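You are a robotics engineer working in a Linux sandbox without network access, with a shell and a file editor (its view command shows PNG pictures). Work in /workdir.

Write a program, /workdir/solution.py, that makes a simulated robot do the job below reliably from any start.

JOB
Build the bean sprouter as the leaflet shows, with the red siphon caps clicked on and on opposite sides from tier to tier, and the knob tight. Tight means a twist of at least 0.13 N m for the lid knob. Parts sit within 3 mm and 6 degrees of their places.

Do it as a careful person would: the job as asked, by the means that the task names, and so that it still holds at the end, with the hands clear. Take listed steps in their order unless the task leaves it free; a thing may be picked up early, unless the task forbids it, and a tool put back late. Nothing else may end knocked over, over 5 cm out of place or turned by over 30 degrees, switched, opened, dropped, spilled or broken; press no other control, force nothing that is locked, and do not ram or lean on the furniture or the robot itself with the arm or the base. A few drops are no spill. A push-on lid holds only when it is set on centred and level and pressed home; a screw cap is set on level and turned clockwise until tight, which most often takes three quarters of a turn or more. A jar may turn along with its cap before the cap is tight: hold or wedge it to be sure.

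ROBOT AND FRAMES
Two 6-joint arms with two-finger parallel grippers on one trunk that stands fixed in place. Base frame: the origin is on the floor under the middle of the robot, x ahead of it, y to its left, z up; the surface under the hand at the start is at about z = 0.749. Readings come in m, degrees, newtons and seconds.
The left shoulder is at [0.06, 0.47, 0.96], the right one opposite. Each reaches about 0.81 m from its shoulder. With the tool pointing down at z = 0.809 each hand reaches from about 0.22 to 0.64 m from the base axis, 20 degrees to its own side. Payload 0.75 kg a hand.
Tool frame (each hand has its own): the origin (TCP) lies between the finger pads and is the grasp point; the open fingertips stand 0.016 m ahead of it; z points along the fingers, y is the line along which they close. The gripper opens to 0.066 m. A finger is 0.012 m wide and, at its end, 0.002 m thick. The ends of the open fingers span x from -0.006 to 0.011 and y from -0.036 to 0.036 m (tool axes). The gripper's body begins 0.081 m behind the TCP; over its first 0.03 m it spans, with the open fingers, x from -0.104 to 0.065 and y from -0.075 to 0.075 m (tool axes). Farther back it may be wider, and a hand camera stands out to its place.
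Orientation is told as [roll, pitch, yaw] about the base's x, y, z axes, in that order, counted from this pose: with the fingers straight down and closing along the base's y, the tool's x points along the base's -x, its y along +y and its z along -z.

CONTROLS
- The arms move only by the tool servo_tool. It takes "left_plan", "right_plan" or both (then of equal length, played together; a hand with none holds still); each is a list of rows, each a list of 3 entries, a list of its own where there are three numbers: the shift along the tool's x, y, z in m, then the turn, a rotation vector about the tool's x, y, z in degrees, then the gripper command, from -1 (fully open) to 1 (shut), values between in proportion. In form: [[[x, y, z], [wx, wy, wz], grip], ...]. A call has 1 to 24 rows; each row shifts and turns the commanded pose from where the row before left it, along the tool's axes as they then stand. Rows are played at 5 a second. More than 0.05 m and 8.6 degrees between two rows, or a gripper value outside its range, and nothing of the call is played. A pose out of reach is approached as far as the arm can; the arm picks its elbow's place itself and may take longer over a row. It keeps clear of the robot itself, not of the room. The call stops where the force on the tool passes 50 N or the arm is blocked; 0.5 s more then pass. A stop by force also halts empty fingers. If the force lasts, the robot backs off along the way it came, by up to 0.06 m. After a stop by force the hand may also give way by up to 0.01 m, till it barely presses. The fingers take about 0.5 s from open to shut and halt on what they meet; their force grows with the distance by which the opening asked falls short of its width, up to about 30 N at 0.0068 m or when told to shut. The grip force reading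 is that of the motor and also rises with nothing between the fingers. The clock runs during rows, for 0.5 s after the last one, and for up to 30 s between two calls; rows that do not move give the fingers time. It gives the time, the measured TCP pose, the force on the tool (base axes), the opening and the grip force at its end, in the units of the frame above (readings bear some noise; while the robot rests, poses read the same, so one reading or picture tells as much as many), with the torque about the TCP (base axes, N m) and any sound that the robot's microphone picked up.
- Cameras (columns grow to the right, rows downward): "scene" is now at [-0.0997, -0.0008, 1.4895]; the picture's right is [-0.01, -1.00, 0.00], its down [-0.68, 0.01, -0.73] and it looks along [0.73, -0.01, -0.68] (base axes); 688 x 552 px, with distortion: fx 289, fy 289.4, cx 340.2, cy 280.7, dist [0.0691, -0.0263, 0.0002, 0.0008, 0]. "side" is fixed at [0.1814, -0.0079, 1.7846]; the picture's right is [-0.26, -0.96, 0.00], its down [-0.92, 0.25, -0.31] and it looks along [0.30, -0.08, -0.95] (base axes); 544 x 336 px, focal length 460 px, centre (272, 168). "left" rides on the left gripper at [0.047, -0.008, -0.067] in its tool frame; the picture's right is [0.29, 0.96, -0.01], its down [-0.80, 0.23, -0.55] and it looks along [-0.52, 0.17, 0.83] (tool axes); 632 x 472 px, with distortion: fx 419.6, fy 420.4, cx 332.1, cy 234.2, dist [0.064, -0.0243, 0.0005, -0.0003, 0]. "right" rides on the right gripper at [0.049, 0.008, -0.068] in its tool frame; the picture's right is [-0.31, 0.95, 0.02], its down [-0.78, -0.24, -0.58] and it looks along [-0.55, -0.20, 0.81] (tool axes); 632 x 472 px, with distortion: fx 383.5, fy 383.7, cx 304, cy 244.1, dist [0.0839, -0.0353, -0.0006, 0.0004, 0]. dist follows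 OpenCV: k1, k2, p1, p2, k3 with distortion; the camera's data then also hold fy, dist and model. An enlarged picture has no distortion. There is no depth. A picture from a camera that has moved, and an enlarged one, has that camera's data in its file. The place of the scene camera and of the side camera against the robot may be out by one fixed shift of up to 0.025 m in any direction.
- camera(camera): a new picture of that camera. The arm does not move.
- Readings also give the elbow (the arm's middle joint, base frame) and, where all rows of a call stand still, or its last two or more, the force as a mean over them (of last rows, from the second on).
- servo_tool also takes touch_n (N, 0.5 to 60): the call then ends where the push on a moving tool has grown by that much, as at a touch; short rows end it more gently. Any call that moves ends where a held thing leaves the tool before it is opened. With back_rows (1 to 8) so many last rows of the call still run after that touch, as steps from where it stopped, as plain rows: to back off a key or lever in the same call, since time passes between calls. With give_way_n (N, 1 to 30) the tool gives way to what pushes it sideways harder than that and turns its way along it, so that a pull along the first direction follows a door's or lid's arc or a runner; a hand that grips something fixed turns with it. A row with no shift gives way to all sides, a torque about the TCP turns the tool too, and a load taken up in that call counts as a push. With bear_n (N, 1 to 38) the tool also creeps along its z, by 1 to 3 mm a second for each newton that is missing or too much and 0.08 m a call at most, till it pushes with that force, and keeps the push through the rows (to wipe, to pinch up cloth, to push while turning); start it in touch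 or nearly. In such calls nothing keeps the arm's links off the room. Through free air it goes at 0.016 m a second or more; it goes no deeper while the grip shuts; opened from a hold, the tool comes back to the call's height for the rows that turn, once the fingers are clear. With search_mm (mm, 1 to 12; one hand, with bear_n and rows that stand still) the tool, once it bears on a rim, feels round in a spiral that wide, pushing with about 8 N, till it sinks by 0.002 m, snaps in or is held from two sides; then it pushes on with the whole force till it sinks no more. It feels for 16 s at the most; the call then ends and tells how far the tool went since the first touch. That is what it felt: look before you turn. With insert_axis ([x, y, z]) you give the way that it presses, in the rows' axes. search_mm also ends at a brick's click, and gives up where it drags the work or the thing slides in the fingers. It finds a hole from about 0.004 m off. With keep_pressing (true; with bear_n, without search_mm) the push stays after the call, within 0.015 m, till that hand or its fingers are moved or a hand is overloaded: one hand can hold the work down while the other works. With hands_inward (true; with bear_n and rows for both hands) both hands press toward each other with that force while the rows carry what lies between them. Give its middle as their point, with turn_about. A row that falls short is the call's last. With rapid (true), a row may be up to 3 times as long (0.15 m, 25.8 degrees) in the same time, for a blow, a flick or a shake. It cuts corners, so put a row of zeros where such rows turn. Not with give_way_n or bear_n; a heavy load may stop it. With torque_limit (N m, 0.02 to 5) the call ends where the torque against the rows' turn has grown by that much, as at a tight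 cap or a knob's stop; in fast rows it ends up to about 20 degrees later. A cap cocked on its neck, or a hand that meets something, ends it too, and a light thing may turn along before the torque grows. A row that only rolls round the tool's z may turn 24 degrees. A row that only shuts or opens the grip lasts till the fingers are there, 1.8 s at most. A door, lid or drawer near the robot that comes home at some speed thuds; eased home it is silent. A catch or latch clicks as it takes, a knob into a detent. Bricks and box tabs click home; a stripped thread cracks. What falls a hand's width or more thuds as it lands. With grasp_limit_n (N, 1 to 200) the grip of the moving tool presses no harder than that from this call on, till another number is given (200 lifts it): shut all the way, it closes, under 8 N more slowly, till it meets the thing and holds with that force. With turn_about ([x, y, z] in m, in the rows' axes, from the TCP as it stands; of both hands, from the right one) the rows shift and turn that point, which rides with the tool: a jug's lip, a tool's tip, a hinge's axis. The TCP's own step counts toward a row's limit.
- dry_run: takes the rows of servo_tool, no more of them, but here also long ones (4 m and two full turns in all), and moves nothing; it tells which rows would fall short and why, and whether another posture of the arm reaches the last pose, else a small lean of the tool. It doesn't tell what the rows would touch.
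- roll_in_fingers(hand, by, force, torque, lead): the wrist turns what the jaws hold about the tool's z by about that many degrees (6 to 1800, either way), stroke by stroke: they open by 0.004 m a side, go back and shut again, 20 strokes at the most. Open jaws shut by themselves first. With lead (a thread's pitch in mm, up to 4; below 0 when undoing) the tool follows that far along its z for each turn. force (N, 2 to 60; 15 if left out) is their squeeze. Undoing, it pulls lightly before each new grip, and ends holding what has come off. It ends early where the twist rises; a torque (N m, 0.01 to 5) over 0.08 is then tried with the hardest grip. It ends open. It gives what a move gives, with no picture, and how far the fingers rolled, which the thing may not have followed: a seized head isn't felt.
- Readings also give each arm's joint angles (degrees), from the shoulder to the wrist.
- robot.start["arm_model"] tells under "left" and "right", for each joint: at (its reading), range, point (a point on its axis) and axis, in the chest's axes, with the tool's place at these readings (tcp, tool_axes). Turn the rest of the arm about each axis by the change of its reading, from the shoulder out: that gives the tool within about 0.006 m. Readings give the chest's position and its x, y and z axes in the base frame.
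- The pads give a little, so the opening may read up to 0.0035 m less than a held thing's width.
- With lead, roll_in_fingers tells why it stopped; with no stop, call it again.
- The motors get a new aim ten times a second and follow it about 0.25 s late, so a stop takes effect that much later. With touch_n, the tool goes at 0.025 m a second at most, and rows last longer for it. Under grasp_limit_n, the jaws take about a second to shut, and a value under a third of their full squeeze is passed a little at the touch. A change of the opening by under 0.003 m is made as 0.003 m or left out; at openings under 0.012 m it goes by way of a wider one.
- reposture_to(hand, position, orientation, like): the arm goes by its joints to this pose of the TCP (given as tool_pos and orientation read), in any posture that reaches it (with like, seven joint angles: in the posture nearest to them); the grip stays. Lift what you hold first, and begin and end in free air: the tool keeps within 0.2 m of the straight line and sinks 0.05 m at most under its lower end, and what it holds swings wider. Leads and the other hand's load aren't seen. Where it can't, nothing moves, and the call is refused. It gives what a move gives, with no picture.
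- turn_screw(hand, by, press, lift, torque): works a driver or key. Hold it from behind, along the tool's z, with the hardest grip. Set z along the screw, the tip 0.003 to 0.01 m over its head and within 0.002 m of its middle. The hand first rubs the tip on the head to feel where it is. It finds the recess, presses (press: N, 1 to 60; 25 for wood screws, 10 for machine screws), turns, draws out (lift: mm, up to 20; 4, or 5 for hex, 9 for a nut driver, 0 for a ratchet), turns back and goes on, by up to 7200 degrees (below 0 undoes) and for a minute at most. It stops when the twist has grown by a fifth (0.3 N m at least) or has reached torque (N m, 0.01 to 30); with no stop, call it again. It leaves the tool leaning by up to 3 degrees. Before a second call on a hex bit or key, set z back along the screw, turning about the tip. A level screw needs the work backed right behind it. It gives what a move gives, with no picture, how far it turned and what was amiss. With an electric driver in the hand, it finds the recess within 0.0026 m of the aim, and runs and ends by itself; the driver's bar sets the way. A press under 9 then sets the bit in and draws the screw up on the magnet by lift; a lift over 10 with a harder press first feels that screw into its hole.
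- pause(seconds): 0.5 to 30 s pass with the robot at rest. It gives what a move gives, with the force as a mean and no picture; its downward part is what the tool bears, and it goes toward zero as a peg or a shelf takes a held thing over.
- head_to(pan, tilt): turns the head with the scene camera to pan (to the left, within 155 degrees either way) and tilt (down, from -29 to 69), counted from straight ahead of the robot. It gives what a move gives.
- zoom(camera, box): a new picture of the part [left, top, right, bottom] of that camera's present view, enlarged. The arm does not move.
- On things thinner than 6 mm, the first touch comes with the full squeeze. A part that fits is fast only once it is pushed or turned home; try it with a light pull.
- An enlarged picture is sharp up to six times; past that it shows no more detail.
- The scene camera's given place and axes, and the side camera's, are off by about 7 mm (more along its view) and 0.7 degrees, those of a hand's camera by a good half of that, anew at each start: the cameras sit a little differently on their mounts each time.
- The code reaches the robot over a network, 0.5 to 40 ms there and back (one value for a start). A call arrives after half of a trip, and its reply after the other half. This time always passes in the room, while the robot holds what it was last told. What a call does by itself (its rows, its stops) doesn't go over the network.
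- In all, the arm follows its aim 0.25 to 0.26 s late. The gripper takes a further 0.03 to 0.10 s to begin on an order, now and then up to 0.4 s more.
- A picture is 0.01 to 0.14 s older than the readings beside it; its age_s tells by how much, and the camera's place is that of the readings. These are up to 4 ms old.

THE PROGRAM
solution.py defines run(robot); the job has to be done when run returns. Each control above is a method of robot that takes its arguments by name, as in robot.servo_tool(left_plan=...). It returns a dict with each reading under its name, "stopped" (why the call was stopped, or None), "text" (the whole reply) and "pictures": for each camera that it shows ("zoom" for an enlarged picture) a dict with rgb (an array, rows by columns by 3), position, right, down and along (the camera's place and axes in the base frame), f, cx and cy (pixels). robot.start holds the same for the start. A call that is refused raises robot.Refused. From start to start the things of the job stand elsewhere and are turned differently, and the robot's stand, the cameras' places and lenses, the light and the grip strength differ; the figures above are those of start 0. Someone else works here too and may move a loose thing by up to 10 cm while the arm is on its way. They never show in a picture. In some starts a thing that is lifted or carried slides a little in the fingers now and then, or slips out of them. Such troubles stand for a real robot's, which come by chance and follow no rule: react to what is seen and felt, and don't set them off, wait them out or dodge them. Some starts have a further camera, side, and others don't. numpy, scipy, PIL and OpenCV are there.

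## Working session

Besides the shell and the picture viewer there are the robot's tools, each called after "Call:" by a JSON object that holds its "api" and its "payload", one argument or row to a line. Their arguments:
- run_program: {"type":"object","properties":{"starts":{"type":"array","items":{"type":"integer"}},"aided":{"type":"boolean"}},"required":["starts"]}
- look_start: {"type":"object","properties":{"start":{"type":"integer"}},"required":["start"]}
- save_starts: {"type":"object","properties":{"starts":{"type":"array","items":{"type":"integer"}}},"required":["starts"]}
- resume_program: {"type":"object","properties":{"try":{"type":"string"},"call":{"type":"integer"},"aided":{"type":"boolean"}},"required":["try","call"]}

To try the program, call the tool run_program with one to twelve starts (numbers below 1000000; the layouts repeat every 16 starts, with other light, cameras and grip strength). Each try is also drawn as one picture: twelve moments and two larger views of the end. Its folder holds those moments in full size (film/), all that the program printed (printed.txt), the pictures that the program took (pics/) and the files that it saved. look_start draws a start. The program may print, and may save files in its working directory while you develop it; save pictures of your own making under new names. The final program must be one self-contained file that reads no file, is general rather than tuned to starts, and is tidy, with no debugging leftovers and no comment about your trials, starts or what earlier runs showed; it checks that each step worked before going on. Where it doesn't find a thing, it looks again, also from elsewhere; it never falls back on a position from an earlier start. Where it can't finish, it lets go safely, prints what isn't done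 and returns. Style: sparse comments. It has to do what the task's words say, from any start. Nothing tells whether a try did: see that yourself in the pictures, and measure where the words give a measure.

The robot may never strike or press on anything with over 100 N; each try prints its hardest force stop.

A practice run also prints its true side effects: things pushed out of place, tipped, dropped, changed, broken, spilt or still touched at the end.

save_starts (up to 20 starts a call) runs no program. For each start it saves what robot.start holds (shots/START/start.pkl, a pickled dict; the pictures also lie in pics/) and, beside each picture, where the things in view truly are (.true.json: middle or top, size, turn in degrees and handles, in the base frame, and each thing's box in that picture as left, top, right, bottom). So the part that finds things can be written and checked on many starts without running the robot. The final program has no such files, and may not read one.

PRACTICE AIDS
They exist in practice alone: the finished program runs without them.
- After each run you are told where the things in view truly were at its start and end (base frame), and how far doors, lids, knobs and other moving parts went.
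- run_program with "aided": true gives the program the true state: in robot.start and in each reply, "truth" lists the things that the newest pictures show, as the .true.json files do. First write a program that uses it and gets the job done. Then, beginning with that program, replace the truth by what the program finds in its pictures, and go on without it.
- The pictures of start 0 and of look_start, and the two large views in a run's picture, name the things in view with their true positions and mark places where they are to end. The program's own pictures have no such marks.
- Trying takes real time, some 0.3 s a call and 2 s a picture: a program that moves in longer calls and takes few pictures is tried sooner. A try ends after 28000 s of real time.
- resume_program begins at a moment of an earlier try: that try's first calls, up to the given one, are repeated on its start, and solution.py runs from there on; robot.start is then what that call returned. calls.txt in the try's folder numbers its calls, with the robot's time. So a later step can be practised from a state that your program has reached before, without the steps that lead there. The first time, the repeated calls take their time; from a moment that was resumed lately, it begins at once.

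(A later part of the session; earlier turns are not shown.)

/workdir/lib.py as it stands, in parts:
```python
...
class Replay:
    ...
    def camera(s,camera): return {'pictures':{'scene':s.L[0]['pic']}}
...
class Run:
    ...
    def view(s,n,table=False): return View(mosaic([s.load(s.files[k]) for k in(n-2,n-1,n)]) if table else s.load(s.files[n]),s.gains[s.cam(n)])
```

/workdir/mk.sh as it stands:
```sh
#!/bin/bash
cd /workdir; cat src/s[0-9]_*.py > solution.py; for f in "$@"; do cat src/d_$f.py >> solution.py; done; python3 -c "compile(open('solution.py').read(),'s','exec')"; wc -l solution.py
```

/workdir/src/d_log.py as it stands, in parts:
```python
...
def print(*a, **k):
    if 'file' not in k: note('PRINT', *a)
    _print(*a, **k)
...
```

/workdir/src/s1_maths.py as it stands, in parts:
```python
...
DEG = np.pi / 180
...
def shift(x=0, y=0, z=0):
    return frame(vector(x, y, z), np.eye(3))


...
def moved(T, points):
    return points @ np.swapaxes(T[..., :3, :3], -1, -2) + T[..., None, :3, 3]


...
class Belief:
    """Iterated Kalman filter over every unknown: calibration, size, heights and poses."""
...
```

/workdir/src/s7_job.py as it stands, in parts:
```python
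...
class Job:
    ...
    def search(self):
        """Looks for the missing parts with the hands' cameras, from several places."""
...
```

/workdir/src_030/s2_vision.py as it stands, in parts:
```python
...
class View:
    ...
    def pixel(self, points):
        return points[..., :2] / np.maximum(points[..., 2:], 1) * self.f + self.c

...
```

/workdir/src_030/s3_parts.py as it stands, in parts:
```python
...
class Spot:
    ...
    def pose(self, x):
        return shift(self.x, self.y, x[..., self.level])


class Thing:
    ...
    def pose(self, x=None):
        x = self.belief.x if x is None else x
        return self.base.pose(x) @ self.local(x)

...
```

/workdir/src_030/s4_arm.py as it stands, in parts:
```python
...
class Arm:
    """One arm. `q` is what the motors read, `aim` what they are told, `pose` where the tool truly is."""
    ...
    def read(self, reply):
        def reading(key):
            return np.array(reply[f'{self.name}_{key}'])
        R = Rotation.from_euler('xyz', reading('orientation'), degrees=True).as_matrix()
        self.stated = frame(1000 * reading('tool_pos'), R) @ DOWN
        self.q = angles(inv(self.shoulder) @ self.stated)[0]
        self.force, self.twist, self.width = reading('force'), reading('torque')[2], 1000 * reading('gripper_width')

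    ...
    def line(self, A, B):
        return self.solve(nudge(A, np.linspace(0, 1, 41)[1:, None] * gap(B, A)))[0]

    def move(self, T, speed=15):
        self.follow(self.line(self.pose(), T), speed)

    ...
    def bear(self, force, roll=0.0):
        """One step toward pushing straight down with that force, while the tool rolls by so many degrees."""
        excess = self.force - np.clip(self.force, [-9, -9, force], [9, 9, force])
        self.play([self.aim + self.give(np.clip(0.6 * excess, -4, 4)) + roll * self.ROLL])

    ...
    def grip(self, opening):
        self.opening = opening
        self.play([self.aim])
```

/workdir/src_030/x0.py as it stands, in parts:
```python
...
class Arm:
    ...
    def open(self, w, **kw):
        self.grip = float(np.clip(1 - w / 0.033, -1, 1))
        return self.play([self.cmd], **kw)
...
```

```bash
cd /workdir && sed -n '917,928p' runs/031_start95/calls.txt | cut -c1-100; cat > solution.py <<'E'
import numpy as np
def run(robot):
    def show(tag, r):
        t = robot.camera(camera='scene')['truth']
        t = sorted([x for x in t if x['name'] in ('sprouter basin','seed tray','water tank','sprouter lid','lid knob')], key=lambda x: x['centre'][2])
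        print(tag, r['right_tool_pos'], r['right_force'], r['right_gripper_width'], [(round(1000*x['centre'][0],1), round(1000*x['centre'][1],1), x['yaw']) for x in t])
    show('held', robot.start)
    z=[0,0,0]
    show('open', robot.servo_tool(right_plan=[[z,z,1-60/33]]))
    show('up', robot.servo_tool(right_plan=[[[0,0,-.02],z,1-60/33]]*3))
E
```

```text
917 912.3 s servo_tool
918 913.1 s servo_tool
919 914.0 s servo_tool
920 914.0 s zoom
921 915.1 s servo_tool
922 915.1 s zoom
923 916.0 s servo_tool
924 916.0 s zoom
925 917.1 s servo_tool
926 921.4 s servo_tool
927 921.4 s zoom
```

Call:
{"api": "resume_program", "payload": {
  "try": "031_start95",
  "call": 924,
  "aided": true
}}

```text
start 95: the program ran to its end; ended at 918 s after 5 calls; force stops 0; side effects: none; picture: runs/032_start95/film.png
truly, at the start (base frame, m): sprouter basin middle [0.454, -0.054, 0.777], turned 9.0 degrees; seed tray middle [0.385, 0.127, 0.796], turned 90.0 degrees; seed divider middle [0.503, -0.175, 0.786], turned 64.0 degrees; seed tray middle [0.356, 0.273, 0.796], turned -163.0 degrees; seed divider middle [0.524, -0.224, 0.786], turned 97.0 degrees; seed tray middle [0.502, 0.293, 0.796], turned 160.0 degrees; seed divider middle [0.53, -0.272, 0.786], turned 83.0 degrees; water tank middle [0.516, 0.149, 0.796], turned -156.0 degrees; sprouter lid middle [0.383, -0.322, 0.788], turned 177.0 degrees; siphon cap middle [0.356, -0.163, 0.783], turned 156.0 degrees; siphon cap middle [0.357, -0.232, 0.783], turned 128.0 degrees; siphon cap middle [0.403, -0.142, 0.783], turned -70.0 degrees; siphon cap middle [0.413, -0.201, 0.783], turned 159.0 degrees; lid knob middle [0.498, -0.342, 0.783], turned -89.0 degrees; seed tray board middle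 [0.44, 0.218, 0.765], turned -79.0 degrees; fittings board middle [0.458, -0.259, 0.768], turned -83.0 degrees
truly, at the end (base frame, m): sprouter basin middle [0.341, -0.044, 0.777], turned -10.0 degrees; seed tray middle [0.341, -0.043, 0.813], turned -100.0 degrees; seed divider middle [0.342, -0.031, 0.813], turned 80.0 degrees; seed tray middle [0.341, -0.042, 0.88], turned -100.0 degrees; seed divider middle [0.339, -0.053, 0.846], turned 80.0 degrees; seed tray middle [0.341, -0.042, 0.846], turned 80.0 degrees; seed divider middle [0.343, -0.031, 0.88], turned 80.0 degrees; water tank middle [0.341, -0.041, 0.913], turned 80.0 degrees; sprouter lid middle [0.341, -0.04, 0.942], turned 170.0 degrees; siphon cap middle [0.346, -0.015, 0.911], turned 153.0 degrees; siphon cap middle [0.346, -0.017, 0.844], turned 132.0 degrees; siphon cap middle [0.336, -0.069, 0.81], turned -56.0 degrees; siphon cap middle [0.336, -0.067, 0.877], turned 158.0 degrees; lid knob middle [0.341, -0.04, 0.955], turned -102.0 degrees; kitchen scale tare button middle [0.347, 0.591, 0.773], slid to -0.0 (shut 0.0, open 0.002); fittings board middle [0.458, -0.259, 0.768], turned -83.0 degrees
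truly, parts that move: kitchen scale tare button slides from 0 (shut) to 2 (open) mm: -0 at the start, -0 to -0 on the way, -0 at the end
held [0.3316, -0.0339, 0.9528] [-3.6, -7.7, -0.1] 0.0257 [(341.0, -44.0, -10.0), (340.0, -44.0, -101.0), (340.0, -44.0, 79.0), (340.0, -44.0, -100.0), (340.0, -44.0, 79.0), (339.0, -44.0, 169.0), (339.0, -44.0, -103.0)]
open [0.3309, -0.0331, 0.9529] [-3.5, -6.1, 0.4] 0.0597 [(341.0, -44.0, -10.0), (341.0, -43.0, -100.0), (341.0, -42.0, 80.0), (341.0, -42.0, -100.0), (341.0, -41.0, 80.0), (341.0, -40.0, 170.0), (341.0, -40.0, -102.0)]
up [0.3296, -0.0349, 1.008] [-5.0, -6.7, -3.4] 0.0597 [(341.0, -44.0, -10.0), (341.0, -43.0, -100.0), (341.0, -42.0, 80.0), (341.0, -42.0, -100.0), (341.0, -41.0, 80.0), (341.0, -40.0, 170.0), (341.0, -40.0, -102.0)]
```

```bash
cd /workdir && cat > solution.py <<'E'
import numpy as np
def run(robot):
    def show(tag, r):
        t = robot.camera(camera='scene')['truth']
        t = sorted([x for x in t if x['name'] in ('sprouter basin','sprouter lid')], key=lambda x: x['centre'][2])
        print(tag, r['right_tool_pos'][:2], r['right_force'], r['right_gripper_width'], r['right_grip_force'], [(round(1000*x['centre'][0]), round(1000*x['centre'][1]), round(x['yaw'])) for x in t])
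    z=[0,0,0]
    def g(*ws): show(str(ws), robot.servo_tool(right_plan=[[z,z,1-w/33] for w in ws]))
    g(22); g(26); g(30); g(60)
    g(0); g(31); g(60)
    g(0); g(60)
    g(0); g(20,23,26,29,32); g(60)
    g(0); g(40)
E
```

```text
(no output)
```

Call:
{"api": "resume_program", "payload": {
  "try": "031_start95",
  "call": 924,
  "aided": true
}}

```text
start 95: the program ran to its end; ended at 932 s after 28 calls; force stops 0; side effects: sprout lid is still touched; picture: runs/033_start95/film.png
truly, at the start (base frame, m): sprouter basin middle [0.454, -0.054, 0.777], turned 9.0 degrees; seed tray middle [0.385, 0.127, 0.796], turned 90.0 degrees; seed divider middle [0.503, -0.175, 0.786], turned 64.0 degrees; seed tray middle [0.356, 0.273, 0.796], turned -163.0 degrees; seed divider middle [0.524, -0.224, 0.786], turned 97.0 degrees; seed tray middle [0.502, 0.293, 0.796], turned 160.0 degrees; seed divider middle [0.53, -0.272, 0.786], turned 83.0 degrees; water tank middle [0.516, 0.149, 0.796], turned -156.0 degrees; sprouter lid middle [0.383, -0.322, 0.788], turned 177.0 degrees; siphon cap middle [0.356, -0.163, 0.783], turned 156.0 degrees; siphon cap middle [0.357, -0.232, 0.783], turned 128.0 degrees; siphon cap middle [0.403, -0.142, 0.783], turned -70.0 degrees; siphon cap middle [0.413, -0.201, 0.783], turned 159.0 degrees; lid knob middle [0.498, -0.342, 0.783], turned -89.0 degrees; seed tray board middle [0.44, 0.218, 0.765], turned -79.0 degrees; fittings board middle [0.458, -0.259, 0.768], turned -83.0 degrees
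truly, at the end (base frame, m): sprouter basin middle [0.341, -0.044, 0.777], turned -10.0 degrees; seed tray middle [0.341, -0.044, 0.813], turned -100.0 degrees; seed divider middle [0.344, -0.033, 0.813], turned 79.0 degrees; seed tray middle [0.342, -0.043, 0.88], turned -101.0 degrees; seed divider middle [0.34, -0.055, 0.846], turned 79.0 degrees; seed tray middle [0.342, -0.044, 0.846], turned 79.0 degrees; seed divider middle [0.344, -0.033, 0.88], turned 79.0 degrees; water tank middle [0.342, -0.043, 0.913], turned 78.0 degrees; sprouter lid middle [0.342, -0.043, 0.942], turned 168.0 degrees; siphon cap middle [0.336, -0.07, 0.81], turned -57.0 degrees; lid knob middle [0.342, -0.043, 0.955], turned -104.0 degrees; kitchen scale tare button middle [0.347, 0.591, 0.773], slid to -0.0 (shut 0.0, open 0.002); fittings board middle [0.458, -0.259, 0.768], turned -83.0 degrees; seed tray board middle [0.44, 0.218, 0.765], turned -79.0 degrees; kitchen scale middle [0.432, 0.648, 0.763], turned -89.0 degrees; sprouter leaflet middle [0.738, 0.017, 0.887], turned -80.0 degrees
truly, parts that move: kitchen scale tare button slides from 0 (shut) to 2 (open) mm: -0 at the start, -0 to -0 on the way, -0 at the end
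(22,) [0.3316, -0.0338] [-3.8, -7.2, 0.4] 0.0257 18.3 [(341, -44, -10), (340, -44, 169)]
(26,) [0.3315, -0.0335] [-4.0, -5.5, 1.1] 0.0261 2.1 [(341, -44, -10), (340, -43, 169)]
(30,) [0.3315, -0.0334] [-3.0, -7.7, 0.2] 0.03 0.1 [(341, -44, -10), (341, -42, 169)]
(60,) [0.3314, -0.0319] [0.1, 2.1, 9.3] 0.0593 0.1 [(341, -43, -10), (342, -39, 170)]
(0,) [0.3316, -0.0324] [-1.7, -3.9, 0.8] 0.0246 29.7 [(341, -44, -10), (341, -43, 169)]
(31,) [0.3313, -0.0322] [-2.0, -3.7, 0.4] 0.0304 0.0 [(341, -44, -10), (341, -44, 169)]
(60,) [0.3312, -0.0319] [1.4, 2.3, 3.0] 0.0597 0.0 [(341, -44, -10), (338, -44, 169)]
(0,) [0.331, -0.0318] [-1.7, -2.9, -0.1] 0.025 29.9 [(341, -44, -10), (340, -42, 169)]
(60,) [0.3312, -0.0316] [1.7, 1.7, 1.4] 0.0601 0.1 [(341, -44, -10), (339, -45, 170)]
(0,) [0.3309, -0.0314] [-1.0, -3.1, 2.0] 0.0238 30.1 [(341, -44, -10), (341, -44, 171)]
(20, 23, 26, 29, 32) [0.3306, -0.0309] [1.0, 0.6, 2.8] 0.032 0.1 [(341, -44, -10), (342, -42, 170)]
(60,) [0.3305, -0.0309] [2.0, 1.8, 4.9] 0.0597 0.1 [(341, -44, -10), (342, -41, 169)]
(0,) [0.3309, -0.0322] [-3.6, -4.9, 0.9] 0.023 29.8 [(341, -44, -10), (342, -45, 168)]
(40,) [0.3303, -0.032] [-2.6, -2.0, 0.6] 0.0402 0.1 [(341, -44, -10), (342, -43, 168)]
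```

```bash
cd /workdir && for s in 95 89; do grep TWIST runs/031_start$s/log.txt | tr ' ' '\n' | tail -75 | sed 's/N//; s/0\././' | tr '\n' ' '; echo; echo; done; cat runs/028_start87/solution.py; cat runs/028_start87/printed.txt | cut -c1-600 | head
```

```text
-131/8/.01 -116/11/.02 -99/12/.01 -83/5/.05 -67/1/.02 -51/1/.02 -35/7/.06 -19/4/.07 -3/14/.04 13/10/.03 29/4/.02 44/4/.04 60/6/.13 61/12/.16 62/16/.12 63/15/.15 63/14/.15 64/13/.10 66/12/.15 67/17/.06 69/14/.12 70/14/.09 72/16/.02 74/14/.07 75/16/.08 78/19/.03 79/13/.13 80/15/.15 80/14/.18 81/13/.16 82/15/.17 82/16/.21 83/16/.15 84/18/.12 85/16/.17 86/14/.14 86/15/.19 87/18/.19 88/16/.19 88/16/.14 89/15/.15 90/16/.17 90/16/.17 91/16/.19 91/16/.22 92/16/.23 93/15/.25 94/16/.27 94/15/.25 95/18/.30 95/14/.28 95/15/.25 96/16/.26 97/15/.27 98/16/.27 98/15/.28 99/16/.26 100/16/.25 100/15/.23 102/18/.08 103/18/.21 104/14/.17 105/14/.18 105/17/.24 106/18/.21 107/17/.25 107/18/.24 108/20/.15 109/17/.20 110/17/.28 110/15/.27 111/16/.30 111/15/.29 111/5/.06 109/-0/.00o 

-147/6/.03 -131/2/-.01 -115/5/.05 -99/11/.03 -83/9/.00 -67/3/.03 -51/11/.02 -35/9/.04 -19/6/.02 -3/3/.02 13/8/.08 29/1/.03 44/8/.04 60/8/.03 77/1/.07 93/7/.06 109/6/.01 125/3/.04 141/4/-.01 156/12/.04 157/10/.02 157/2/-.02o 3/2/.01o -150/3/-.03o -150/1/.03 -149/10/.06 -147/3/.01 -131/5/.01 -115/2/-.01 -99/8/.04 -83/5/.02 -67/13/.04 -51/2/.03 -35/7/.03 -19/1/.03 -3/12/.04 13/4/.01 29/9/.08 45/5/.02 61/4/-.01 77/6/.04 93/12/.04 109/6/.05 125/10/.08 140/0/.02 157/4/.01 157/4/.02 157/0/.01o 3/3/.01o -150/2/.00o -150/0/.02 -149/10/.06 -147/9/.07 -131/1/.03 -115/5/.03 -99/9/.00 -83/5/.04 -67/5/.04 -51/8/.04 -35/3/.07 -20/8/.08 -4/4/.14 -3/8/.16 -2/12/.13 -1/10/.16 -1/16/.15 -0/17/.16 0/17/.16 1/16/.14 2/16/.20 2/18/.25 3/15/.32 3/18/.32 3/9/.01 1/2/.01o 

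"""Builds the bean sprouter. Lengths are in mm, angles in radians, poses are 4x4 matrices."""
import contextlib
import itertools
import re

import cv2
import numpy as np
from numpy.linalg import inv, norm
from scipy.spatial.transform import Rotation

DEG = np.pi / 180
QUARTER = np.pi / 2
UP = np.array([0.0, 0.0, 1.0])
DOWN = np.diag([-1.0, 1.0, -1.0, 1.0])


# ---------------------------------------------------------------- poses (all take batches)

def vector(*parts):
    return np.stack(np.broadcast_arrays(*parts), -1).astype(float)


def unit(v):
    return v / np.maximum(norm(v, axis=-1, keepdims=True), 1e-12)


def frame(p, R):
    T = np.zeros(np.broadcast_shapes(np.shape(p)[:-1], np.shape(R)[:-2]) + (4, 4))
    T[..., :3, :3], T[..., :3, 3], T[..., 3, 3] = R, p, 1
    return T


def shift(x=0, y=0, z=0):
    return frame(vector(x, y, z), np.eye(3))


def turn(x=0, y=0, z=0):
    return frame(np.zeros(3), Rotation.from_rotvec(vector(x, y, z)).as_matrix())


def nudge(T, d):
    """T shifted by d[:3] and turned about its own origin by d[3:], both in the outer axes."""
    return frame(T[..., :3, 3] + d[..., :3], Rotation.from_rotvec(d[..., 3:]).as_matrix() @ T[..., :3, :3])


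def gap(A, B):
    """The nudge that takes B to A."""
    R = A[..., :3, :3] @ np.swapaxes(B[..., :3, :3], -1, -2)
    return np.concatenate([A[..., :3, 3] - B[..., :3, 3], Rotation.from_matrix(R).as_rotvec()], -1)


def moved(T, points):
    return points @ np.swapaxes(T[..., :3, :3], -1, -2) + T[..., None, :3, 3]


def scaled(T, factor):
    return frame(T[..., :3, 3] * np.asarray(factor)[..., None], T[..., :3, :3])


def spread(across, along, tilt, yaw):
    return np.array([across, across, along, tilt * DEG, tilt * DEG, yaw * DEG])


SIZE, TABLE, TRAY_BOARD, FITTINGS_BOARD = range(4)


class Belief:
    """Iterated Kalman filter over every unknown: calibration, size, heights and poses."""

    def __init__(self):
        self.x, self.P = np.array([1.0, 749, 770, 770]), np.diag([0.045, 1, 1, 1]) ** 2
        self.P[TABLE:, TABLE:] += 8 ** 2
        self.commit()

    def commit(self):
        self.prior, self.pending = (self.x.copy(), self.P.copy()), []

    def add(self, sigma):
        block = slice(len(self.x), len(self.x) + len(sigma))
        self.x, self.P = np.pad(self.x, (0, len(sigma))), np.pad(self.P, (0, len(sigma)))
        self.loosen(block, sigma)
        return block

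    def loosen(self, block, sigma):
        self.P[block, block] += np.diag(np.square(sigma))
        self.commit()

    def reset(self, block, sigma):
        self.x[block] = self.P[block] = self.P[:, block] = 0
        self.loosen(block, sigma)

    def probes(self):
        return self.x + 1e-5 * np.eye(len(self.x) + 1, len(self.x), -1)

    def predict(self, pose_of, block=slice(0), sigma=0):
        """A pose and its covariance, as if the block were looser by sigma."""
        T = pose_of(self.probes())
        J = gap(T[1:], T[0]) * 1e5
        return T[0], J.T @ self.P @ J + J[block].T * np.square(sigma) @ J[block]

    def update(self, residual):
        """All uncommitted measurements are weighed anew, so a wrong one can be outvoted."""
        self.pending.append(residual)
        x0, P0 = self.prior
        stiffness = inv(P0)
        for tolerance in (400, 60, 20):
            H, g = stiffness.copy(), stiffness @ (self.x - x0)
            for measure in self.pending:
                r = measure(self.probes())
                J = (r[1:] - r[0]) * 1e5
                fresh = measure is residual and tolerance == 400
                weight = 1 if fresh else 1 / (1 + r[0] @ r[0] / tolerance)
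                H += weight * J @ J.T
                g += weight * J @ r[0]
            self.P = inv(H)
            self.x = self.x - self.P @ g


# ---------------------------------------------------------------- outlines in pictures

def contour(half, radius, per_side, per_corner):
    """Points and outward normals round a square with rounded corners."""
    core = half - radius
    along = (np.arange(per_side) + 0.5) / max(per_side, 1) * 2 - 1
    centres = core * np.r_[1 + 1j * along, np.full(per_corner, 1 + 1j)]
    outward = np.r_[np.ones(per_side), 1j ** ((np.arange(per_corner) + 0.5) / per_corner)]
    centres, outward = [np.outer(1j ** np.arange(4), z).ravel() for z in (centres, outward)]
    return [vector(z.real, z.imag, 0) for z in (centres + radius * outward, outward)]


def prism(half, radius, *section):
    points, normals = contour(half, radius, 0, 8)
    return np.concatenate([points - inset * normals + z * UP for inset, z in section])


def cuboid(x, y, z):
    return np.array(list(itertools.product(x, y, z)), float)


class Ring:
    """A thin rim. Its outline is a set of points with the outward direction at each."""

    def __init__(self, tint, half, radius, *section):
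        points, normals = contour(half, radius, 16, 2)
        self.tint, self.tangent = tint, np.cross(UP, normals)
        self.points = np.stack([points - inset * normals + z * UP for inset, z in section], 1)

    def outline(self, eye):
        side = unit(np.cross(self.points.mean(1) - eye, self.tangent))
        offset = np.einsum('nkc,nc->nk', self.points, side)
        i = np.arange(len(offset))
        return np.r_[self.points[i, offset.argmax(1)], self.points[i, offset.argmin(1)]], np.r_[side, -side]


class Solid:
    """A convex body."""

    def __init__(self, tint, points, count=100):
        self.tint, self.points, self.count = tint, points, count

    def outline(self, eye):
        middle = self.points.mean(0)
        axes = np.linalg.svd([middle - eye])[2]
        rays = (self.points - eye) @ axes.T
        flat = rays[:, 1:] / np.maximum(np.abs(rays[:, :1]), 1)
        a = cv2.convexHull(np.float32(1000 * flat), returnPoints=False)[:, 0]
        b = np.roll(a, -1)
        run = np.r_[0, np.cumsum(norm(flat[b] - flat[a], axis=1))]
        at = (np.arange(self.count) + 0.5) / self.count * run[-1]
        i = np.searchsorted(run, at) - 1
        edge = (self.points[b] - self.points[a])[i]
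        points = self.points[a[i]] + edge * ((at - run[i]) / np.diff(run)[i])[:, None]
        side = unit(np.cross(points - eye, edge))
        return points, side * np.sign(np.sum(side * (points - middle), 1, keepdims=True))


TINTS = {
    'cream': lambda r, g, b: 30 + 0.22 * b + 4 * cv2.GaussianBlur(np.minimum(r, g) - b - np.abs(r - g) / 2, (0, 0), 1),
    'green': lambda r, g, b: g - np.maximum(r, b),
    'blue': lambda r, g, b: b - (r + g) / 2,
    'red': lambda r, g, b: r - g + 0.4 * (b - g),
    'white': lambda r, g, b: np.minimum(np.minimum(r, g), b),
}
DIRECTIONS = 12


def grey_gain(picture):
    pixels = picture['rgb'][::4, ::4].reshape(-1, 3) + 1.0
    pixels = pixels[(pixels.min(1) > 50) & (pixels.min(1) > 0.6 * pixels.max(1))]
    return np.float32(1 / np.median(pixels / pixels.mean(1, keepdims=True), axis=0))


def direction_bin(x, y):
    return np.round(np.arctan2(y, x) * DIRECTIONS / (2 * np.pi)).astype(int) % DIRECTIONS


class View:
    """An undistorted, colour-balanced picture; `clear` marks the pixels that nothing hides."""

    def __init__(self, picture, gain):
        rgb = np.ascontiguousarray(picture['rgb'])
        self.size = rgb.shape[1::-1]
        self.f = np.array([picture['f'], picture.get('fy', picture['f'])])
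        self.c = np.array([picture['cx'], picture['cy']]) - 0.5
        self.K = np.array([[self.f[0], 0, self.c[0]], [0, self.f[1], self.c[1]], [0, 0, 1]])
        axes = Rotation.from_matrix(np.c_[picture['right'], picture['down'], picture['along']])
        self.stated = frame(1000 * np.array(picture['position']), axes.as_matrix())
        valid = np.ones(rgb.shape[:2], np.uint8)
        if picture.get('dist') is not None:
            maps = cv2.initUndistortRectifyMap(self.K, np.float64(picture['dist']), None, self.K, self.size, cv2.CV_32FC1)
            rgb = cv2.remap(rgb, *maps, cv2.INTER_LINEAR, borderMode=cv2.BORDER_REPLICATE)
            valid = cv2.remap(valid, *maps, cv2.INTER_NEAREST)
        self.clear = self.valid = cv2.erode(valid, np.ones((7, 7)), borderType=cv2.BORDER_CONSTANT, borderValue=0)
        self.rgb = cv2.GaussianBlur(np.float32(rgb), (0, 0), 0.8) * gain
        self.tints = {name: np.maximum(of(*cv2.split(self.rgb)), 0) for name, of in TINTS.items()}
        self.distance_maps = {}

    def pixel(self, points):
        return points[..., :2] / np.maximum(points[..., 2:], 1) * self.f + self.c

    def index(self, pixels):
        return tuple(np.clip(pixels[..., i] + 0.5, 0, self.size[i] - 1).astype(np.intp) for i in (1, 0))

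    def paint(self, mask, points, value, margin=0):
        if points[:, 2].max() > 10:
            hull = cv2.convexHull(np.int32(np.clip(self.pixel(points) + 0.5, -20000, 20000)))
            cv2.fillConvexPoly(mask, hull, value)
            cv2.polylines(mask, [hull], True, value, 1 + 2 * margin)
        return mask

    def hide(self, bodies):
        self.clear = self.valid.copy()
        for points in bodies:
            self.paint(self.clear, points, 0, 3)

    def sample(self, tint, pixels):
        return cv2.remap(self.tints[tint], np.float32(pixels), None, cv2.INTER_LINEAR, borderMode=cv2.BORDER_REPLICATE)

    def distances(self, tint):
        """Per direction, the distance to the nearest edge where the tint falls off that way."""
        if tint not in self.distance_maps:
            level = cv2.GaussianBlur(self.tints[tint], (0, 0), 0.7)
            scale = -125 / (cv2.dilate(level, np.ones((7, 7))) + 25)
            dx, dy = [np.int16(cv2.Sobel(level, -1, *order) * scale) for order in ((1, 0), (0, 1))]
            edge = cv2.Canny(dx, dy, 30, 55, L2gradient=True) > 0
            bins = np.full(edge.shape, -DIRECTIONS, np.int8)
            bins[edge] = direction_bin(dx[edge], dy[edge])
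            maps = []
            for k in range(DIRECTIONS):
                empty = (bins != k) & (bins != (k + 1) % DIRECTIONS) & (bins != (k - 1) % DIRECTIONS)
                maps.append(np.uint8(np.minimum(cv2.distanceTransform(np.uint8(empty), cv2.DIST_L2, 3) + 0.5, 255)))
            self.distance_maps[tint] = np.array(maps)
        return self.distance_maps[tint]

    def trace(self, shape, M):
        points, side = shape.outline(inv(M)[:3, 3])
        return points, unit((side @ M[:3, :3].T)[:, :2])

    def likeness(self, shapes, M, poses, tolerance):
        """How well the outlines, as they appear at pose M, meet edges at each of the poses."""
        cameras = np.ascontiguousarray(np.moveaxis(self.K @ poses[:, :3], 1, 0), np.float32)
        worth = np.float32(1 / (1 + (np.arange(256) / tolerance) ** 2))
        scores = []
        for shape in shapes:
            points, normals = [a[::2] for a in self.trace(shape, M)]
            u, v, depth = cameras @ np.float32(np.c_[points, np.ones(len(points))].T)
            columns, rows = [np.int32(np.clip(a / np.maximum(depth, 1) + 0.5, 0, n - 1))
                             for a, n in zip((u, v), self.size)]
            at = rows * self.size[0] + columns
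            away = self.distances(shape.tint).take(at + direction_bin(*normals.T) * self.clear.size)
            scores.append(np.where(self.clear.take(at), worth.take(away), np.float32(0.35)))
        return np.concatenate(scores, 1).mean(1)

    def edges(self, shapes, M, reach):
        """For the visible outline points: offset to the edge, whether one was found, derivative by pose."""
        found = []
        for shape in shapes:
            points, normals = self.trace(shape, M)
            points = moved(M, points)
            pixels = self.pixel(points)
            steps = np.arange(-reach - 2, reach + 3)
            line = np.clip(pixels, -99, 9999)[:, None] + steps[:, None] * normals[:, None]
            beside = (normals[:, ::-1] * [-1, 1])[:, None]
            profile = np.mean([self.sample(shape.tint, line + k * beside) for k in (-1.5, 0, 1.5)], 0)
            fall = (profile[:, :-2] - profile[:, 2:]) / (2 * (profile.max(1, keepdims=True) + 25))
            peak = (fall[:, 1:-1] >= fall[:, :-2]) & (fall[:, 1:-1] > np.maximum(fall[:, 2:], 0.025))
            k = np.argmax(peak * fall[:, 1:-1] * np.exp(-(steps[2:-2] / reach) ** 2), 1)
            a, b, c = [fall[np.arange(len(k)), k + j] for j in range(3)]
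            offset = steps[2:-2][k] + np.clip(0.5 * (a - c) / np.minimum(a - 2 * b + c, -1e-6), -1, 1)
            push = np.c_[normals * self.f, -np.sum(normals * (pixels - self.c), 1)] / np.maximum(points[:, 2:], 1)
            J = np.c_[push, np.cross(points - M[:3, 3], push)]
            found.append(np.c_[offset, peak.any(1), J, self.clear[self.index(pixels)] * (points[:, 2] > 15)])
        found = np.concatenate(found)
        shown = found[found[:, -1] > 0]
        return shown[:, 0], shown[:, 1] > 0, shown[:, 2:8], len(shown) / len(found)


class Match:
    """Outlines fitted to a view, from a pose M in camera axes that has covariance S."""

    def __init__(self, view, shapes, M, S, seed=0):
        self.pose, self.quality, self.surprise = M, 0.0, 0.0
        root = np.linalg.cholesky(S + np.diag(spread(0.01, 0.01, 0.01, 0.01) ** 2))
        _, _, J, self.shown = view.edges(shapes, M, 2)
        if len(J) < 8:
            return
        blur = np.sqrt(np.mean(np.sum((J @ root) ** 2, 1)))
        pool, width, random = np.zeros((1, 6)), 1.4, np.random.default_rng(seed)
        while width * blur > 0.8:
            trials = np.r_[pool, pool[random.integers(len(pool), size=1500)] + width * random.normal(size=(1500, 6))]
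< truncated lines 315-1089 >
...hing.kind] @ turn(z=QUARTER * round(off[5] / QUARTER)), TUMBLES[0])
            thing.misses = 1

    def take_stock(self):
        """After a mishap: clears the view and checks where everything is."""
        world = self.world
        for arm in world.arms:
            arm.grip(0 if arm.held else arm.width + 10)
            if arm.held and arm.width < 0.5:
                self.note_drop(arm)
            self.park(arm)
            if arm.held:
                self.belief.reset(arm.held.block, SLIPS[0])
                world.see(world.hand_view(arm), arm.held, 0.05, 0.5, SLIPS)
        view = world.table_view()
        if self.fitted and not world.see(view, self.fitted[0], 0.2, 0.6, SHOVES) and len(self.fitted) == 1:
            self.fitted.clear()
        for thing in world.things.copy():
            if thing in self.fitted or thing.base in world.arms:
                continue
            if thing.misses > 1:
                world.ghosts.append((thing.kind, thing.pose()[:2, 3]))
                world.lose(thing)
            elif thing.kind.big or thing.base not in self.fitted:
                seen = world.see(view, thing, 0.4, 0.65, TUMBLES)
                if not seen and (thing.misses or seen is not None):
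                    world.lose(thing)
        world.survey(view)
        self.search()

    def confirm(self, arm, thing):
        thing.loosen(spread(0.7, 0.3, 0.15, 0.7))
        if not self.world.see(self.world.hand_view(arm), thing, 0.06, 0.55, SHOVES[:1]):
            thing.misses += 1
            raise Trouble(f'the {thing.kind.name} is not where it was')

    def fetch(self, plan):
        world, arm, thing, kind = self.world, plan.arm, plan.thing, plan.thing.kind
        side, hold = thing.votes.argmax(), thing.key() @ plan.hold

        def target(height=0):
            return shift(z=height) @ thing.pose() @ hold
        arm.opening = 66
        self.engage(arm, target(HOVER + 10))
        self.confirm(arm, thing)
        arm.opening = opening_for(kind, world.size)
        arm.lower(target(24), 12, 9)
        self.confirm(arm, thing)
        thing.misses = 0
        arm.settle(target(), 1.2)
        if arm.lower(target(), 7, 9) > 4:
            raise Trouble(f'the fingers did not get round the {kind.name}')
        arm.grip(0)
        if not (0.6 < arm.width < 5 if kind in (BASIN, TRAY, TANK, DIVIDER) else 12 < arm.width):
            arm.grip(opening_for(kind, world.size))
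            raise Trouble(f'the fingers missed the {kind.name}')
        self.origin = thing.base, thing.rest @ turn(z=QUARTER * side)
        off = gap(inv(arm.pose()) @ target() @ PINCH, PINCH) * [1, 0, 1, 0, 1, kind is LID]
        thing.put(arm, scaled(nudge(PINCH, off) @ inv(plan.hold @ PINCH), 1 / world.size), GRIP_DOUBT, PINCH)
        thing.votes, arm.held = np.roll(thing.votes, -side), thing
        arm.rise(50)
        world.see(world.hand_view(arm), thing, 0.05, 0.5, SLIPS)

    def sight(self, arm, base):
        """Measures the held part against what it goes on."""
        world, thing = self.world, arm.held
        base.root().loosen(0.6 * PLAY)
        base.loosen(0.6 * PLAY)
        thing.loosen(0.3 * SLIPS[0])
        seen = [(world.see(view, thing, 0.05, 0.45, SLIPS if view.arm or thing.kind.big else ()),
                 world.see(view, base, 0.08, 0.5, SHOVES[:1])) for view in self.views(arm, base)]
        if arm.width < 0.5 or not thing.misses and any(False in part and not any(part) for part in zip(*seen)):
            thing.misses += 1
            raise Trouble(f'the {thing.kind.name} is not seen over the {base.kind.name}')

    def release(self, arm, base, rest, sigma):
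        arm.ease()
        thing, arm.held = arm.held, None
        thing.put(base, rest, sigma)
        thing.misses = 0
        arm.grip(opening_for(thing.kind, self.world.size) + 3)
        arm.rise(70)

    def set_down(self, arm, base, rest):
        T = base.pose(self.belief.x) @ scaled(rest, self.world.size) @ inv(arm.held.local())
        self.engage(arm, shift(z=HOVER) @ T)
        arm.lower(shift(z=9) @ T, 12, 8)
        arm.lower(shift(z=-25) @ T, 3, 6, 28)
        self.release(arm, base, rest, spread(4, 0.1, 0.05, 3))

    def insert(self, arm, base, rest):
        """Lowers the held part into its seat; where it catches, lifts it and tries a little aside."""
        thing, kind = arm.held, arm.held.kind
        entry = ENTRY[kind] * self.world.size

        def target(height=0, aside=(0, 0)):
            return base.pose() @ shift(*aside, height) @ scaled(rest, self.world.size) @ inv(thing.local())
        self.engage(arm, target(entry + 35))
        self.sight(arm, base)
        for attempt, aside in enumerate(PECKS[:3 if kind.big else None]):
            if attempt:
                arm.ease()
                arm.rise(entry + 20 - left)
            if arm.lower(target(entry + 8), 10, 8) > 3:
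                raise Trouble(f'something is in the way of the {kind.name}')
            arm.settle(target(), 1.2)
            self.sight(arm, base)
            arm.lower(target(entry + 2.5, aside), 2.5, 8)
            arm.settle(target(0, aside), 0.7)
            left = arm.lower(target(-6, aside), 2.5, 7, 6 + min(entry - 3, 20)) - 6
            if left < (3.5 if kind.big else 6):
                return
        if not kind.big or left > 9:
            arm.ease()
            raise Trouble(f'the {kind.name} does not go in')

    def inspect(self, arm, thing):
        """Checks that a part which was let go sits in its place."""
        world, kind, seen = self.world, thing.kind, False
        thing.root().loosen(SHOVES[0] * (1 if kind in (CAP, KNOB) else 0.4))
        if kind is not BASIN:
            thing.base.loosen(PLAY)
        for view in self.views(arm, thing):
            if not kind.big:
                world.see(view, thing.base, 0.15, 0.55, SHOVES[:1])
            if kind.big or view.arm:
                seen = world.see(view, thing, 0.15, 0.55, TUMBLES) or seen
        corners = moved(thing.local(), kind.body) - moved(scaled(thing.rest, world.size), kind.body)
        high, aside = corners[:, 2].max(), norm(corners.mean(0)[:2])
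        if not seen or high > (4 if kind.big else 7) or aside > (15 if kind is BASIN else 4):
            raise Trouble(f'the {kind.name} does not sit in its place')

    def tamp(self, arm, cap):
        """Until the cap has clicked, presses on it with the tips of the shut fingers."""
        above = arm.pose()
        tip = shift(3.8 - 4.9 * np.clip(above[2, 0] / 0.07, -1, 1), 0, 15)
        for _ in range(4):
            if arm.clicked:
                break
            self.inspect(arm, cap)
            T = frame(cap.pose()[:3, 3], above[:3, :3]) @ inv(tip)
            arm.grip(0)
            with contextlib.suppress(Trouble):
                arm.lower(shift(z=7) @ T, 10, 8)
                arm.settle(T, 1)
                arm.lower(shift(z=-6) @ T, 2.5, 7, 9)
                arm.press(45, 6)
                arm.ease()
            self.travel(arm, above)
            arm.grip(40)
        if arm.clicked:
            self.fast.append(cap)

    def choose_tier(self):
        """The next tray or the tank, and its rest: the choice that leaves the easiest carries."""
        world, kind = self.world, ORDER[len(self.fitted)]
        tiers = self.loose(TRAY) + self.loose(TANK)
        rests = RESTS[kind] @ turn(z=QUARTER * np.arange(4))
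        firsts = range(4) if self.top.kind is BASIN else [2]
        cost = {(thing, k): Plan(world, thing, shift(z=TIER) @ self.top.pose() @ rests[k]).cost
                for thing in tiers for k in {*firsts, 0}}
        orders = [(*trays, *self.loose(TANK)) for trays in itertools.permutations(self.loose(TRAY))]
        orders = [order for order in orders if order[0] in self.due(kind)]
        order, first = min(itertools.product(orders, firsts),
                           key=lambda c: sum(cost[thing, (c[1] + 2 * k) % 4] for k, thing in enumerate(c[0])))
        return [order[0]], rests[first]

    def due(self, kind):
        """The parts that may come next; one that is in hand or on the stack goes first."""
        things = self.loose(kind)
        if not things:
            raise Trouble(f'no {kind.name} was found')
        return [thing for thing in things if not isinstance(thing.base, Spot)] or things

    def fit_next(self):
        world, kind = self.world, ORDER[len(self.fitted)]
        for arm in world.arms:
            if arm.held and arm.held.kind is not kind:
                self.set_down(arm, *self.origin)
        things = self.due(kind)
        if kind is BASIN:
            base, rest = self.site, shift(z=BASIN.height)
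        else:
            base, rest = self.top, RESTS[kind]
        if kind in (TRAY, TANK):
            things, rest = self.choose_tier()
        place = base.pose(self.belief.x) @ scaled(rest, world.size)
        plan = min((Plan(world, thing, place) for thing in things), key=lambda plan: plan.cost)
        arm, thing = plan.arm, plan.thing
        if plan.cost > 1000:
            if arm.held:
                self.set_down(arm, *self.origin)
            raise Trouble(f'the {kind.name} cannot be brought to its place')
        if not arm.held:
            self.fetch(plan)
        if kind is BASIN:
            self.set_down(arm, base, rest @ plan.spin)
        else:
            arm.clicked = False
            self.insert(arm, base, rest @ plan.spin)
            if kind is CAP:
                arm.press(34, 3)
            self.release(arm, base, rest @ plan.spin, spread(0.6, 1 if kind.big else 3, 0.7, 0.7))
        (self.tamp if kind is CAP else self.inspect)(arm, thing)
        if kind in (TRAY, TANK) and (plan.spin @ thing.key())[0, 0] < 0.5:
            raise Trouble(f'the {kind.name} still has to be turned')
        self.fitted.append(thing)

    def take_knob(self, arm):
        """Grips the knob with the wrist wound back."""
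        world, lid, knob = self.world, self.top, self.fitted[-1]

        def target(height=0):
            T = shift(*knob.pose()[:3, 3] + height * UP) @ DOWN
            return T @ turn(z=-150 * DEG - arm.solve(T)[0][5])
        self.engage(arm, target(50))
        lid.root().loosen(SHOVES[0])
        lid.loosen(spread(0.7, 0.1, 0.05, 3))
        knob.loosen(spread(0.2, 1, 0.2, 0.2))
        view = world.hand_view(arm)
        world.see(view, lid, 0.15, 0.55, SHOVES, lid.root())
        if not world.see(view, knob):
            raise Trouble('the lid knob is not on its stud')
        arm.opening = opening_for(KNOB, world.size) + 4
        arm.lower(target(24), 12, 9)
        arm.settle(target(), 1)
        if arm.lower(target(1), 7, 9) > 4:
            raise Trouble('the fingers did not get round the lid knob')
        arm.settle(target(), 0.8)
        arm.grip(0)
        arm.relaxed = arm.aim - arm.q

    def tighten(self):
        """Runs the knob down, then twists it while pressing the stack on the table so that it cannot turn along."""
        knob, free = self.fitted[-1], [0.04] * 3
        arm = max(self.world.arms, key=lambda arm: arm.solve(shift(*knob.pose()[:3, 3]) @ DOWN)[1])
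        for _ in range(7):
            self.take_knob(arm)
            twists = [0]
            while arm.q[5] < 145 * DEG and len(twists) < 100 and min(twists[-2:]) < TIGHT:
                if max(twists[-6:]) < 0.07:
                    arm.bear(6, 16 if len(twists) > 2 else 1.5)
                    free.append(arm.twist)
                else:
                    arm.bear(16, 0 if twists[-1] > TIGHT else 0.7 if twists[-1] > 0.07 else 2)
                twists.append(arm.twist - np.percentile(free, 40))
            arm.ease()
            arm.grip(60)
            if min(twists[-2:]) >= TIGHT:
                self.fast.append(knob)
                return

    def prepare(self):
        world = self.world
        for arm in world.arms:
            self.park(arm)
        view = world.table_view()
        world.survey(view)
        for arm in world.arms:
            self.calibrate(arm)
        self.search()
        self.due(BASIN)
        self.site = Spot(TABLE, *building_site(world, view)[:2])

    def build(self):
        for _ in range(16):
            try:
                if self.site is None:
                    self.prepare()
                else:
                    self.take_stock()
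                while len(self.fitted) < len(ORDER):
                    self.fit_next()
                if self.fitted[-1] not in self.fast:
                    self.tighten()
                return
            except (Trouble, self.world.robot.Refused) as trouble:
                print(f'Setback: {trouble}')

    def withdraw(self):
        for arm in 2 * self.world.arms:
            with contextlib.suppress(Trouble, self.world.robot.Refused):
                if arm.held:
                    self.set_down(arm, *self.origin)
                self.park(arm)

    def undone(self):
        return ([f'fasten the {thing.kind.name} (part {k})' for k, thing in enumerate(self.fitted, 1)
                 if thing.kind in (CAP, KNOB) and thing not in self.fast]
                + [f'fit the {kind.name}' for kind in ORDER[len(self.fitted):]])


def run(robot):
    job = Job(robot)
    job.build()
    job.withdraw()
    print('Not done: ' + ', '.join(job.undone()) if job.undone() else 'The sprouter is built.')


def run(robot):
    robot.start['pictures'] = robot.camera(camera='right')['pictures']
    arm = Arm(robot, Belief(), 'right'); arm.opening = 0
    def show(tag):
        t = {t['name']: t for t in robot.camera(camera='scene')['truth'] + robot.camera(camera='right')['truth']}
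        k, l, b = t.get('lid knob'), t.get('sprouter lid'), t.get('sprouter basin')
        print(tag, f'width {arm.width:.1f} Fz {arm.force[2]:.0f} twist {arm.twist:.2f} roll {arm.q[5] / DEG:.1f} knob-lid', k['yaw'] - l['yaw'], 'dz', round(1000 * (k['centre'][2] - l['centre'][2]), 2), 'basin', b and b['yaw'])
    show('start')
    for _ in range(5): arm.bear(16)
    show('pressed')
    for _ in range(14):
        arm.bear(16, 0.35); show('cw')
        if arm.twist > 0.22: break
    for _ in range(16):
        arm.bear(16, -0.9); show('ccw')
start width 26.7 Fz 4 twist 0.06 roll -41.0 knob-lid -106.0 dz 14.0 basin -11.0
pressed width 26.7 Fz 13 twist 0.04 roll -41.3 knob-lid -106.0 dz 14.0 basin -11.0
cw width 26.7 Fz 18 twist 0.17 roll -41.3 knob-lid -106.0 dz 14.0 basin -11.0
cw width 26.7 Fz 15 twist 0.21 roll -41.2 knob-lid -106.0 dz 14.0 basin -11.0
cw width 26.7 Fz 15 twist 0.20 roll -41.2 knob-lid -106.0 dz 14.0 basin -11.0
cw width 26.7 Fz 14 twist 0.29 roll -41.1 knob-lid -106.0 dz 14.0 basin -11.0
ccw width 26.7 Fz 15 twist 0.18 roll -41.1 knob-lid -106.0 dz 14.0 basin -11.0
ccw width 26.7 Fz 18 twist 0.01 roll -41.3 knob-lid -106.0 dz 14.0 basin -11.0
ccw width 26.7 Fz 13 twist -0.03 roll -42.0 knob-lid -106.0 dz 14.0 basin -11.0
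ccw width 26.7 Fz 16 twist -0.08 roll -42.8 knob-lid -106.0 dz 14.0 basin -11.0
```

```bash
cd /workdir && python3 - <<'E'
exec(open('lib.py').read())
import re
ims=[]
for s in (89,76,82,85,95,90):
    r=Run(f'031_start{s}'); n=int(re.search(r'\[(\d+) \d+s\] SQUARE\n',open(r.dir+'/log.txt').read())[1])+1
    v=r.view(n); m=[m for m in r.M if m[0]==n and m[1]=='lid'][-1]; u=v.pixel(moved(m[5],np.array([[0,0,20.]])))[0].astype(int)
    im=np.uint8(np.clip((np.clip(v.rgb,0,255)/255)**.7*255,0,255)); im=np.pad(im,((100,100),(100,100),(0,0)))[u[1]+100-70:u[1]+100+70,u[0]+100-90:u[0]+100+90]
    ims.append(cv2.resize(im,None,fx=2,fy=2,interpolation=cv2.INTER_CUBIC))
show(ims,3)
E
```

```text
(no output)
```

View /workdir/pics/m.png

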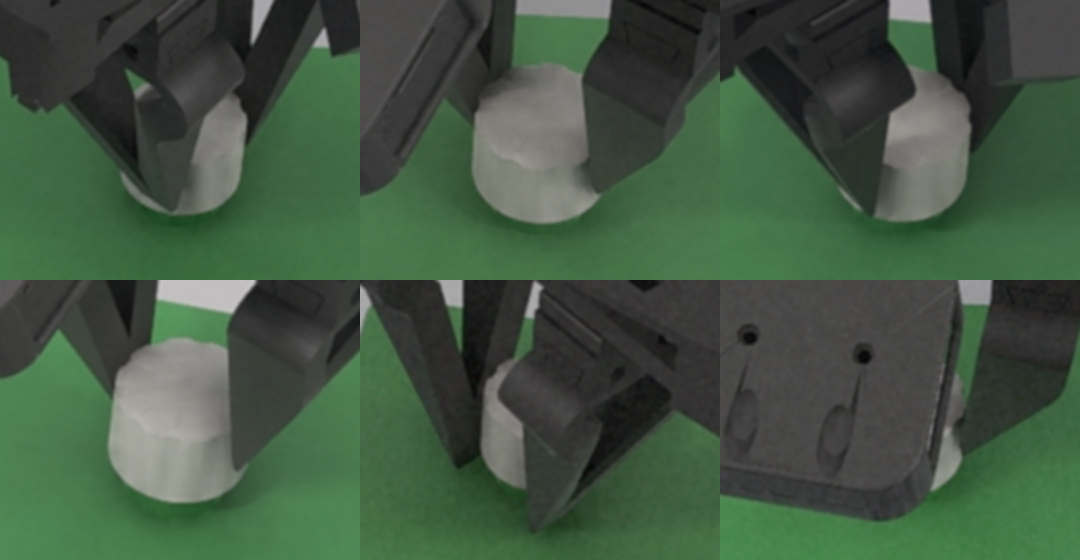

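```bash
cd /workdir
cat > src/d_knob.py <<'E'


def run(robot):
    robot.start['pictures'] = robot.camera(camera='right')['pictures']
    arm = Arm(robot, Belief(), 'right'); arm.opening = 60; z0 = arm.pose()[2, 3]; line = []
    def show():
        t = {t['name']: t for t in robot.camera(camera='scene')['truth']}
        k, l, b = t.get('lid knob'), t.get('sprouter lid'), t.get('sprouter basin')
        line.append(f"{arm.q[5] / DEG:.1f}/z{arm.pose()[2, 3] - z0:.1f}/{arm.force[2]:.0f}N/{arm.twist:.2f}/k{k and k['yaw'] - l['yaw']}/b{b['yaw']:.0f}")
    def out(tag): print(tag, f'w{arm.width:.1f}', ' '.join(line)); line.clear()
    arm.move(shift(z=12) @ arm.pose()); arm.grip(0); show(); out('gripped')
    for _ in range(4): arm.bear(6)
    for _ in range(12): arm.bear(6, -0.5); show()
    out('ccw')
    for _ in range(22): arm.bear(6, 0.8); show()
    out('cw6')
    for _ in range(10): arm.bear(10, 0.8); show()
    out('cw10')
E
./mk.sh knob
```

```text
1443 solution.py
```

Call:
{"api": "resume_program", "payload": {
  "try": "031_start95",
  "call": 925,
  "aided": true
}}

```text
start 95: the program crashed; ended at 946 s after 67 calls; force stops 0; side effects: sprout knob is still touched; picture: runs/034_start95/film.png
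truly, at the start (base frame, m): sprouter basin middle [0.454, -0.054, 0.777], turned 9.0 degrees; seed tray middle [0.385, 0.127, 0.796], turned 90.0 degrees; seed divider middle [0.503, -0.175, 0.786], turned 64.0 degrees; seed tray middle [0.356, 0.273, 0.796], turned -163.0 degrees; seed divider middle [0.524, -0.224, 0.786], turned 97.0 degrees; seed tray middle [0.502, 0.293, 0.796], turned 160.0 degrees; seed divider middle [0.53, -0.272, 0.786], turned 83.0 degrees; water tank middle [0.516, 0.149, 0.796], turned -156.0 degrees; sprouter lid middle [0.383, -0.322, 0.788], turned 177.0 degrees; siphon cap middle [0.356, -0.163, 0.783], turned 156.0 degrees; siphon cap middle [0.357, -0.232, 0.783], turned 128.0 degrees; siphon cap middle [0.403, -0.142, 0.783], turned -70.0 degrees; siphon cap middle [0.413, -0.201, 0.783], turned 159.0 degrees; lid knob middle [0.498, -0.342, 0.783], turned -89.0 degrees; seed tray board middle [0.44, 0.218, 0.765], turned -79.0 degrees; fittings board middle [0.458, -0.259, 0.768], turned -83.0 degrees
truly, at the end (base frame, m): sprouter basin middle [0.341, -0.044, 0.778], turned -11.0 degrees; seed tray middle [0.341, -0.046, 0.815], turned -101.0 degrees; seed tray middle [0.342, -0.049, 0.882], turned -102.0 degrees; seed tray middle [0.342, -0.047, 0.849], turned 78.0 degrees; water tank middle [0.342, -0.051, 0.915], turned 78.0 degrees; sprouter lid middle [0.342, -0.052, 0.944], turned 168.0 degrees; siphon cap middle [0.336, -0.071, 0.811], turned -57.0 degrees; lid knob middle [0.342, -0.053, 0.957], turned -104.0 degrees; kitchen scale tare button middle [0.347, 0.591, 0.773], slid to -0.0 (shut 0.0, open 0.002); fittings board middle [0.458, -0.259, 0.768], turned -83.0 degrees; seed tray board middle [0.44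, 0.218, 0.765], turned -79.0 degrees; kitchen scale middle [0.432, 0.648, 0.763], turned -89.0 degrees; sprouter leaflet middle [0.738, 0.017, 0.887], turned -80.0 degrees
truly, parts that move: kitchen scale tare button slides from 0 (shut) to 2 (open) mm: -0 at the start, -0 to -0 on the way, -0 at the end
gripped w25.0 108.7/z10.1/1N/0.02/k-272.0/b-10
ccw w24.2 108.6/z9.7/6N/-0.05/k-271.0/b-10 108.2/z9.7/7N/-0.08/k-271.0/b-10 107.7/z9.7/10N/-0.10/k-272.0/b-10 106.8/z9.7/2N/0.01/k-272.0/b-10 106.5/z9.6/9N/0.03/k-272.0/b-10 105.8/z9.6/6N/0.00/k-272.0/b-10 105.5/z9.6/6N/0.00/k-272.0/b-10 105.3/z9.6/7N/-0.04/k-272.0/b-10 104.2/z9.6/12N/-0.01/k-272.0/b-10 104.1/z9.6/4N/-0.08/k-272.0/b-10 103.7/z9.6/4N/-0.13/k-272.0/b-10 103.1/z9.6/12N/-0.09/k-271.0/b-10
Traceback (most recent call last):
  File "solution.py", line 1440, in run
    for _ in range(22): arm.bear(6, 0.8); show()
                        ~~~~~~~~^^^^^^^^
  File "solution.py", line 642, in bear
    self.play([self.aim + self.give(np.clip(0.6 * excess, -4, 4)) + roll * self.ROLL])
    ~~~~~~~~~^^^^^^^^^^^^^^^^^^^^^^^^^^^^^^^^^^^^^^^^^^^^^^^^^^^^^^^^^^^^^^^^^^^^^^^^^
  File "solution.py", line 569, in play
    raise Trouble(f"the {self.name} arm was stopped: {reply['stopped']}")
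<run_path>.Trouble: the right arm was stopped: stopped in row 1 (right hand): the held thing left the tool; the commanded pose is now the measured one
```

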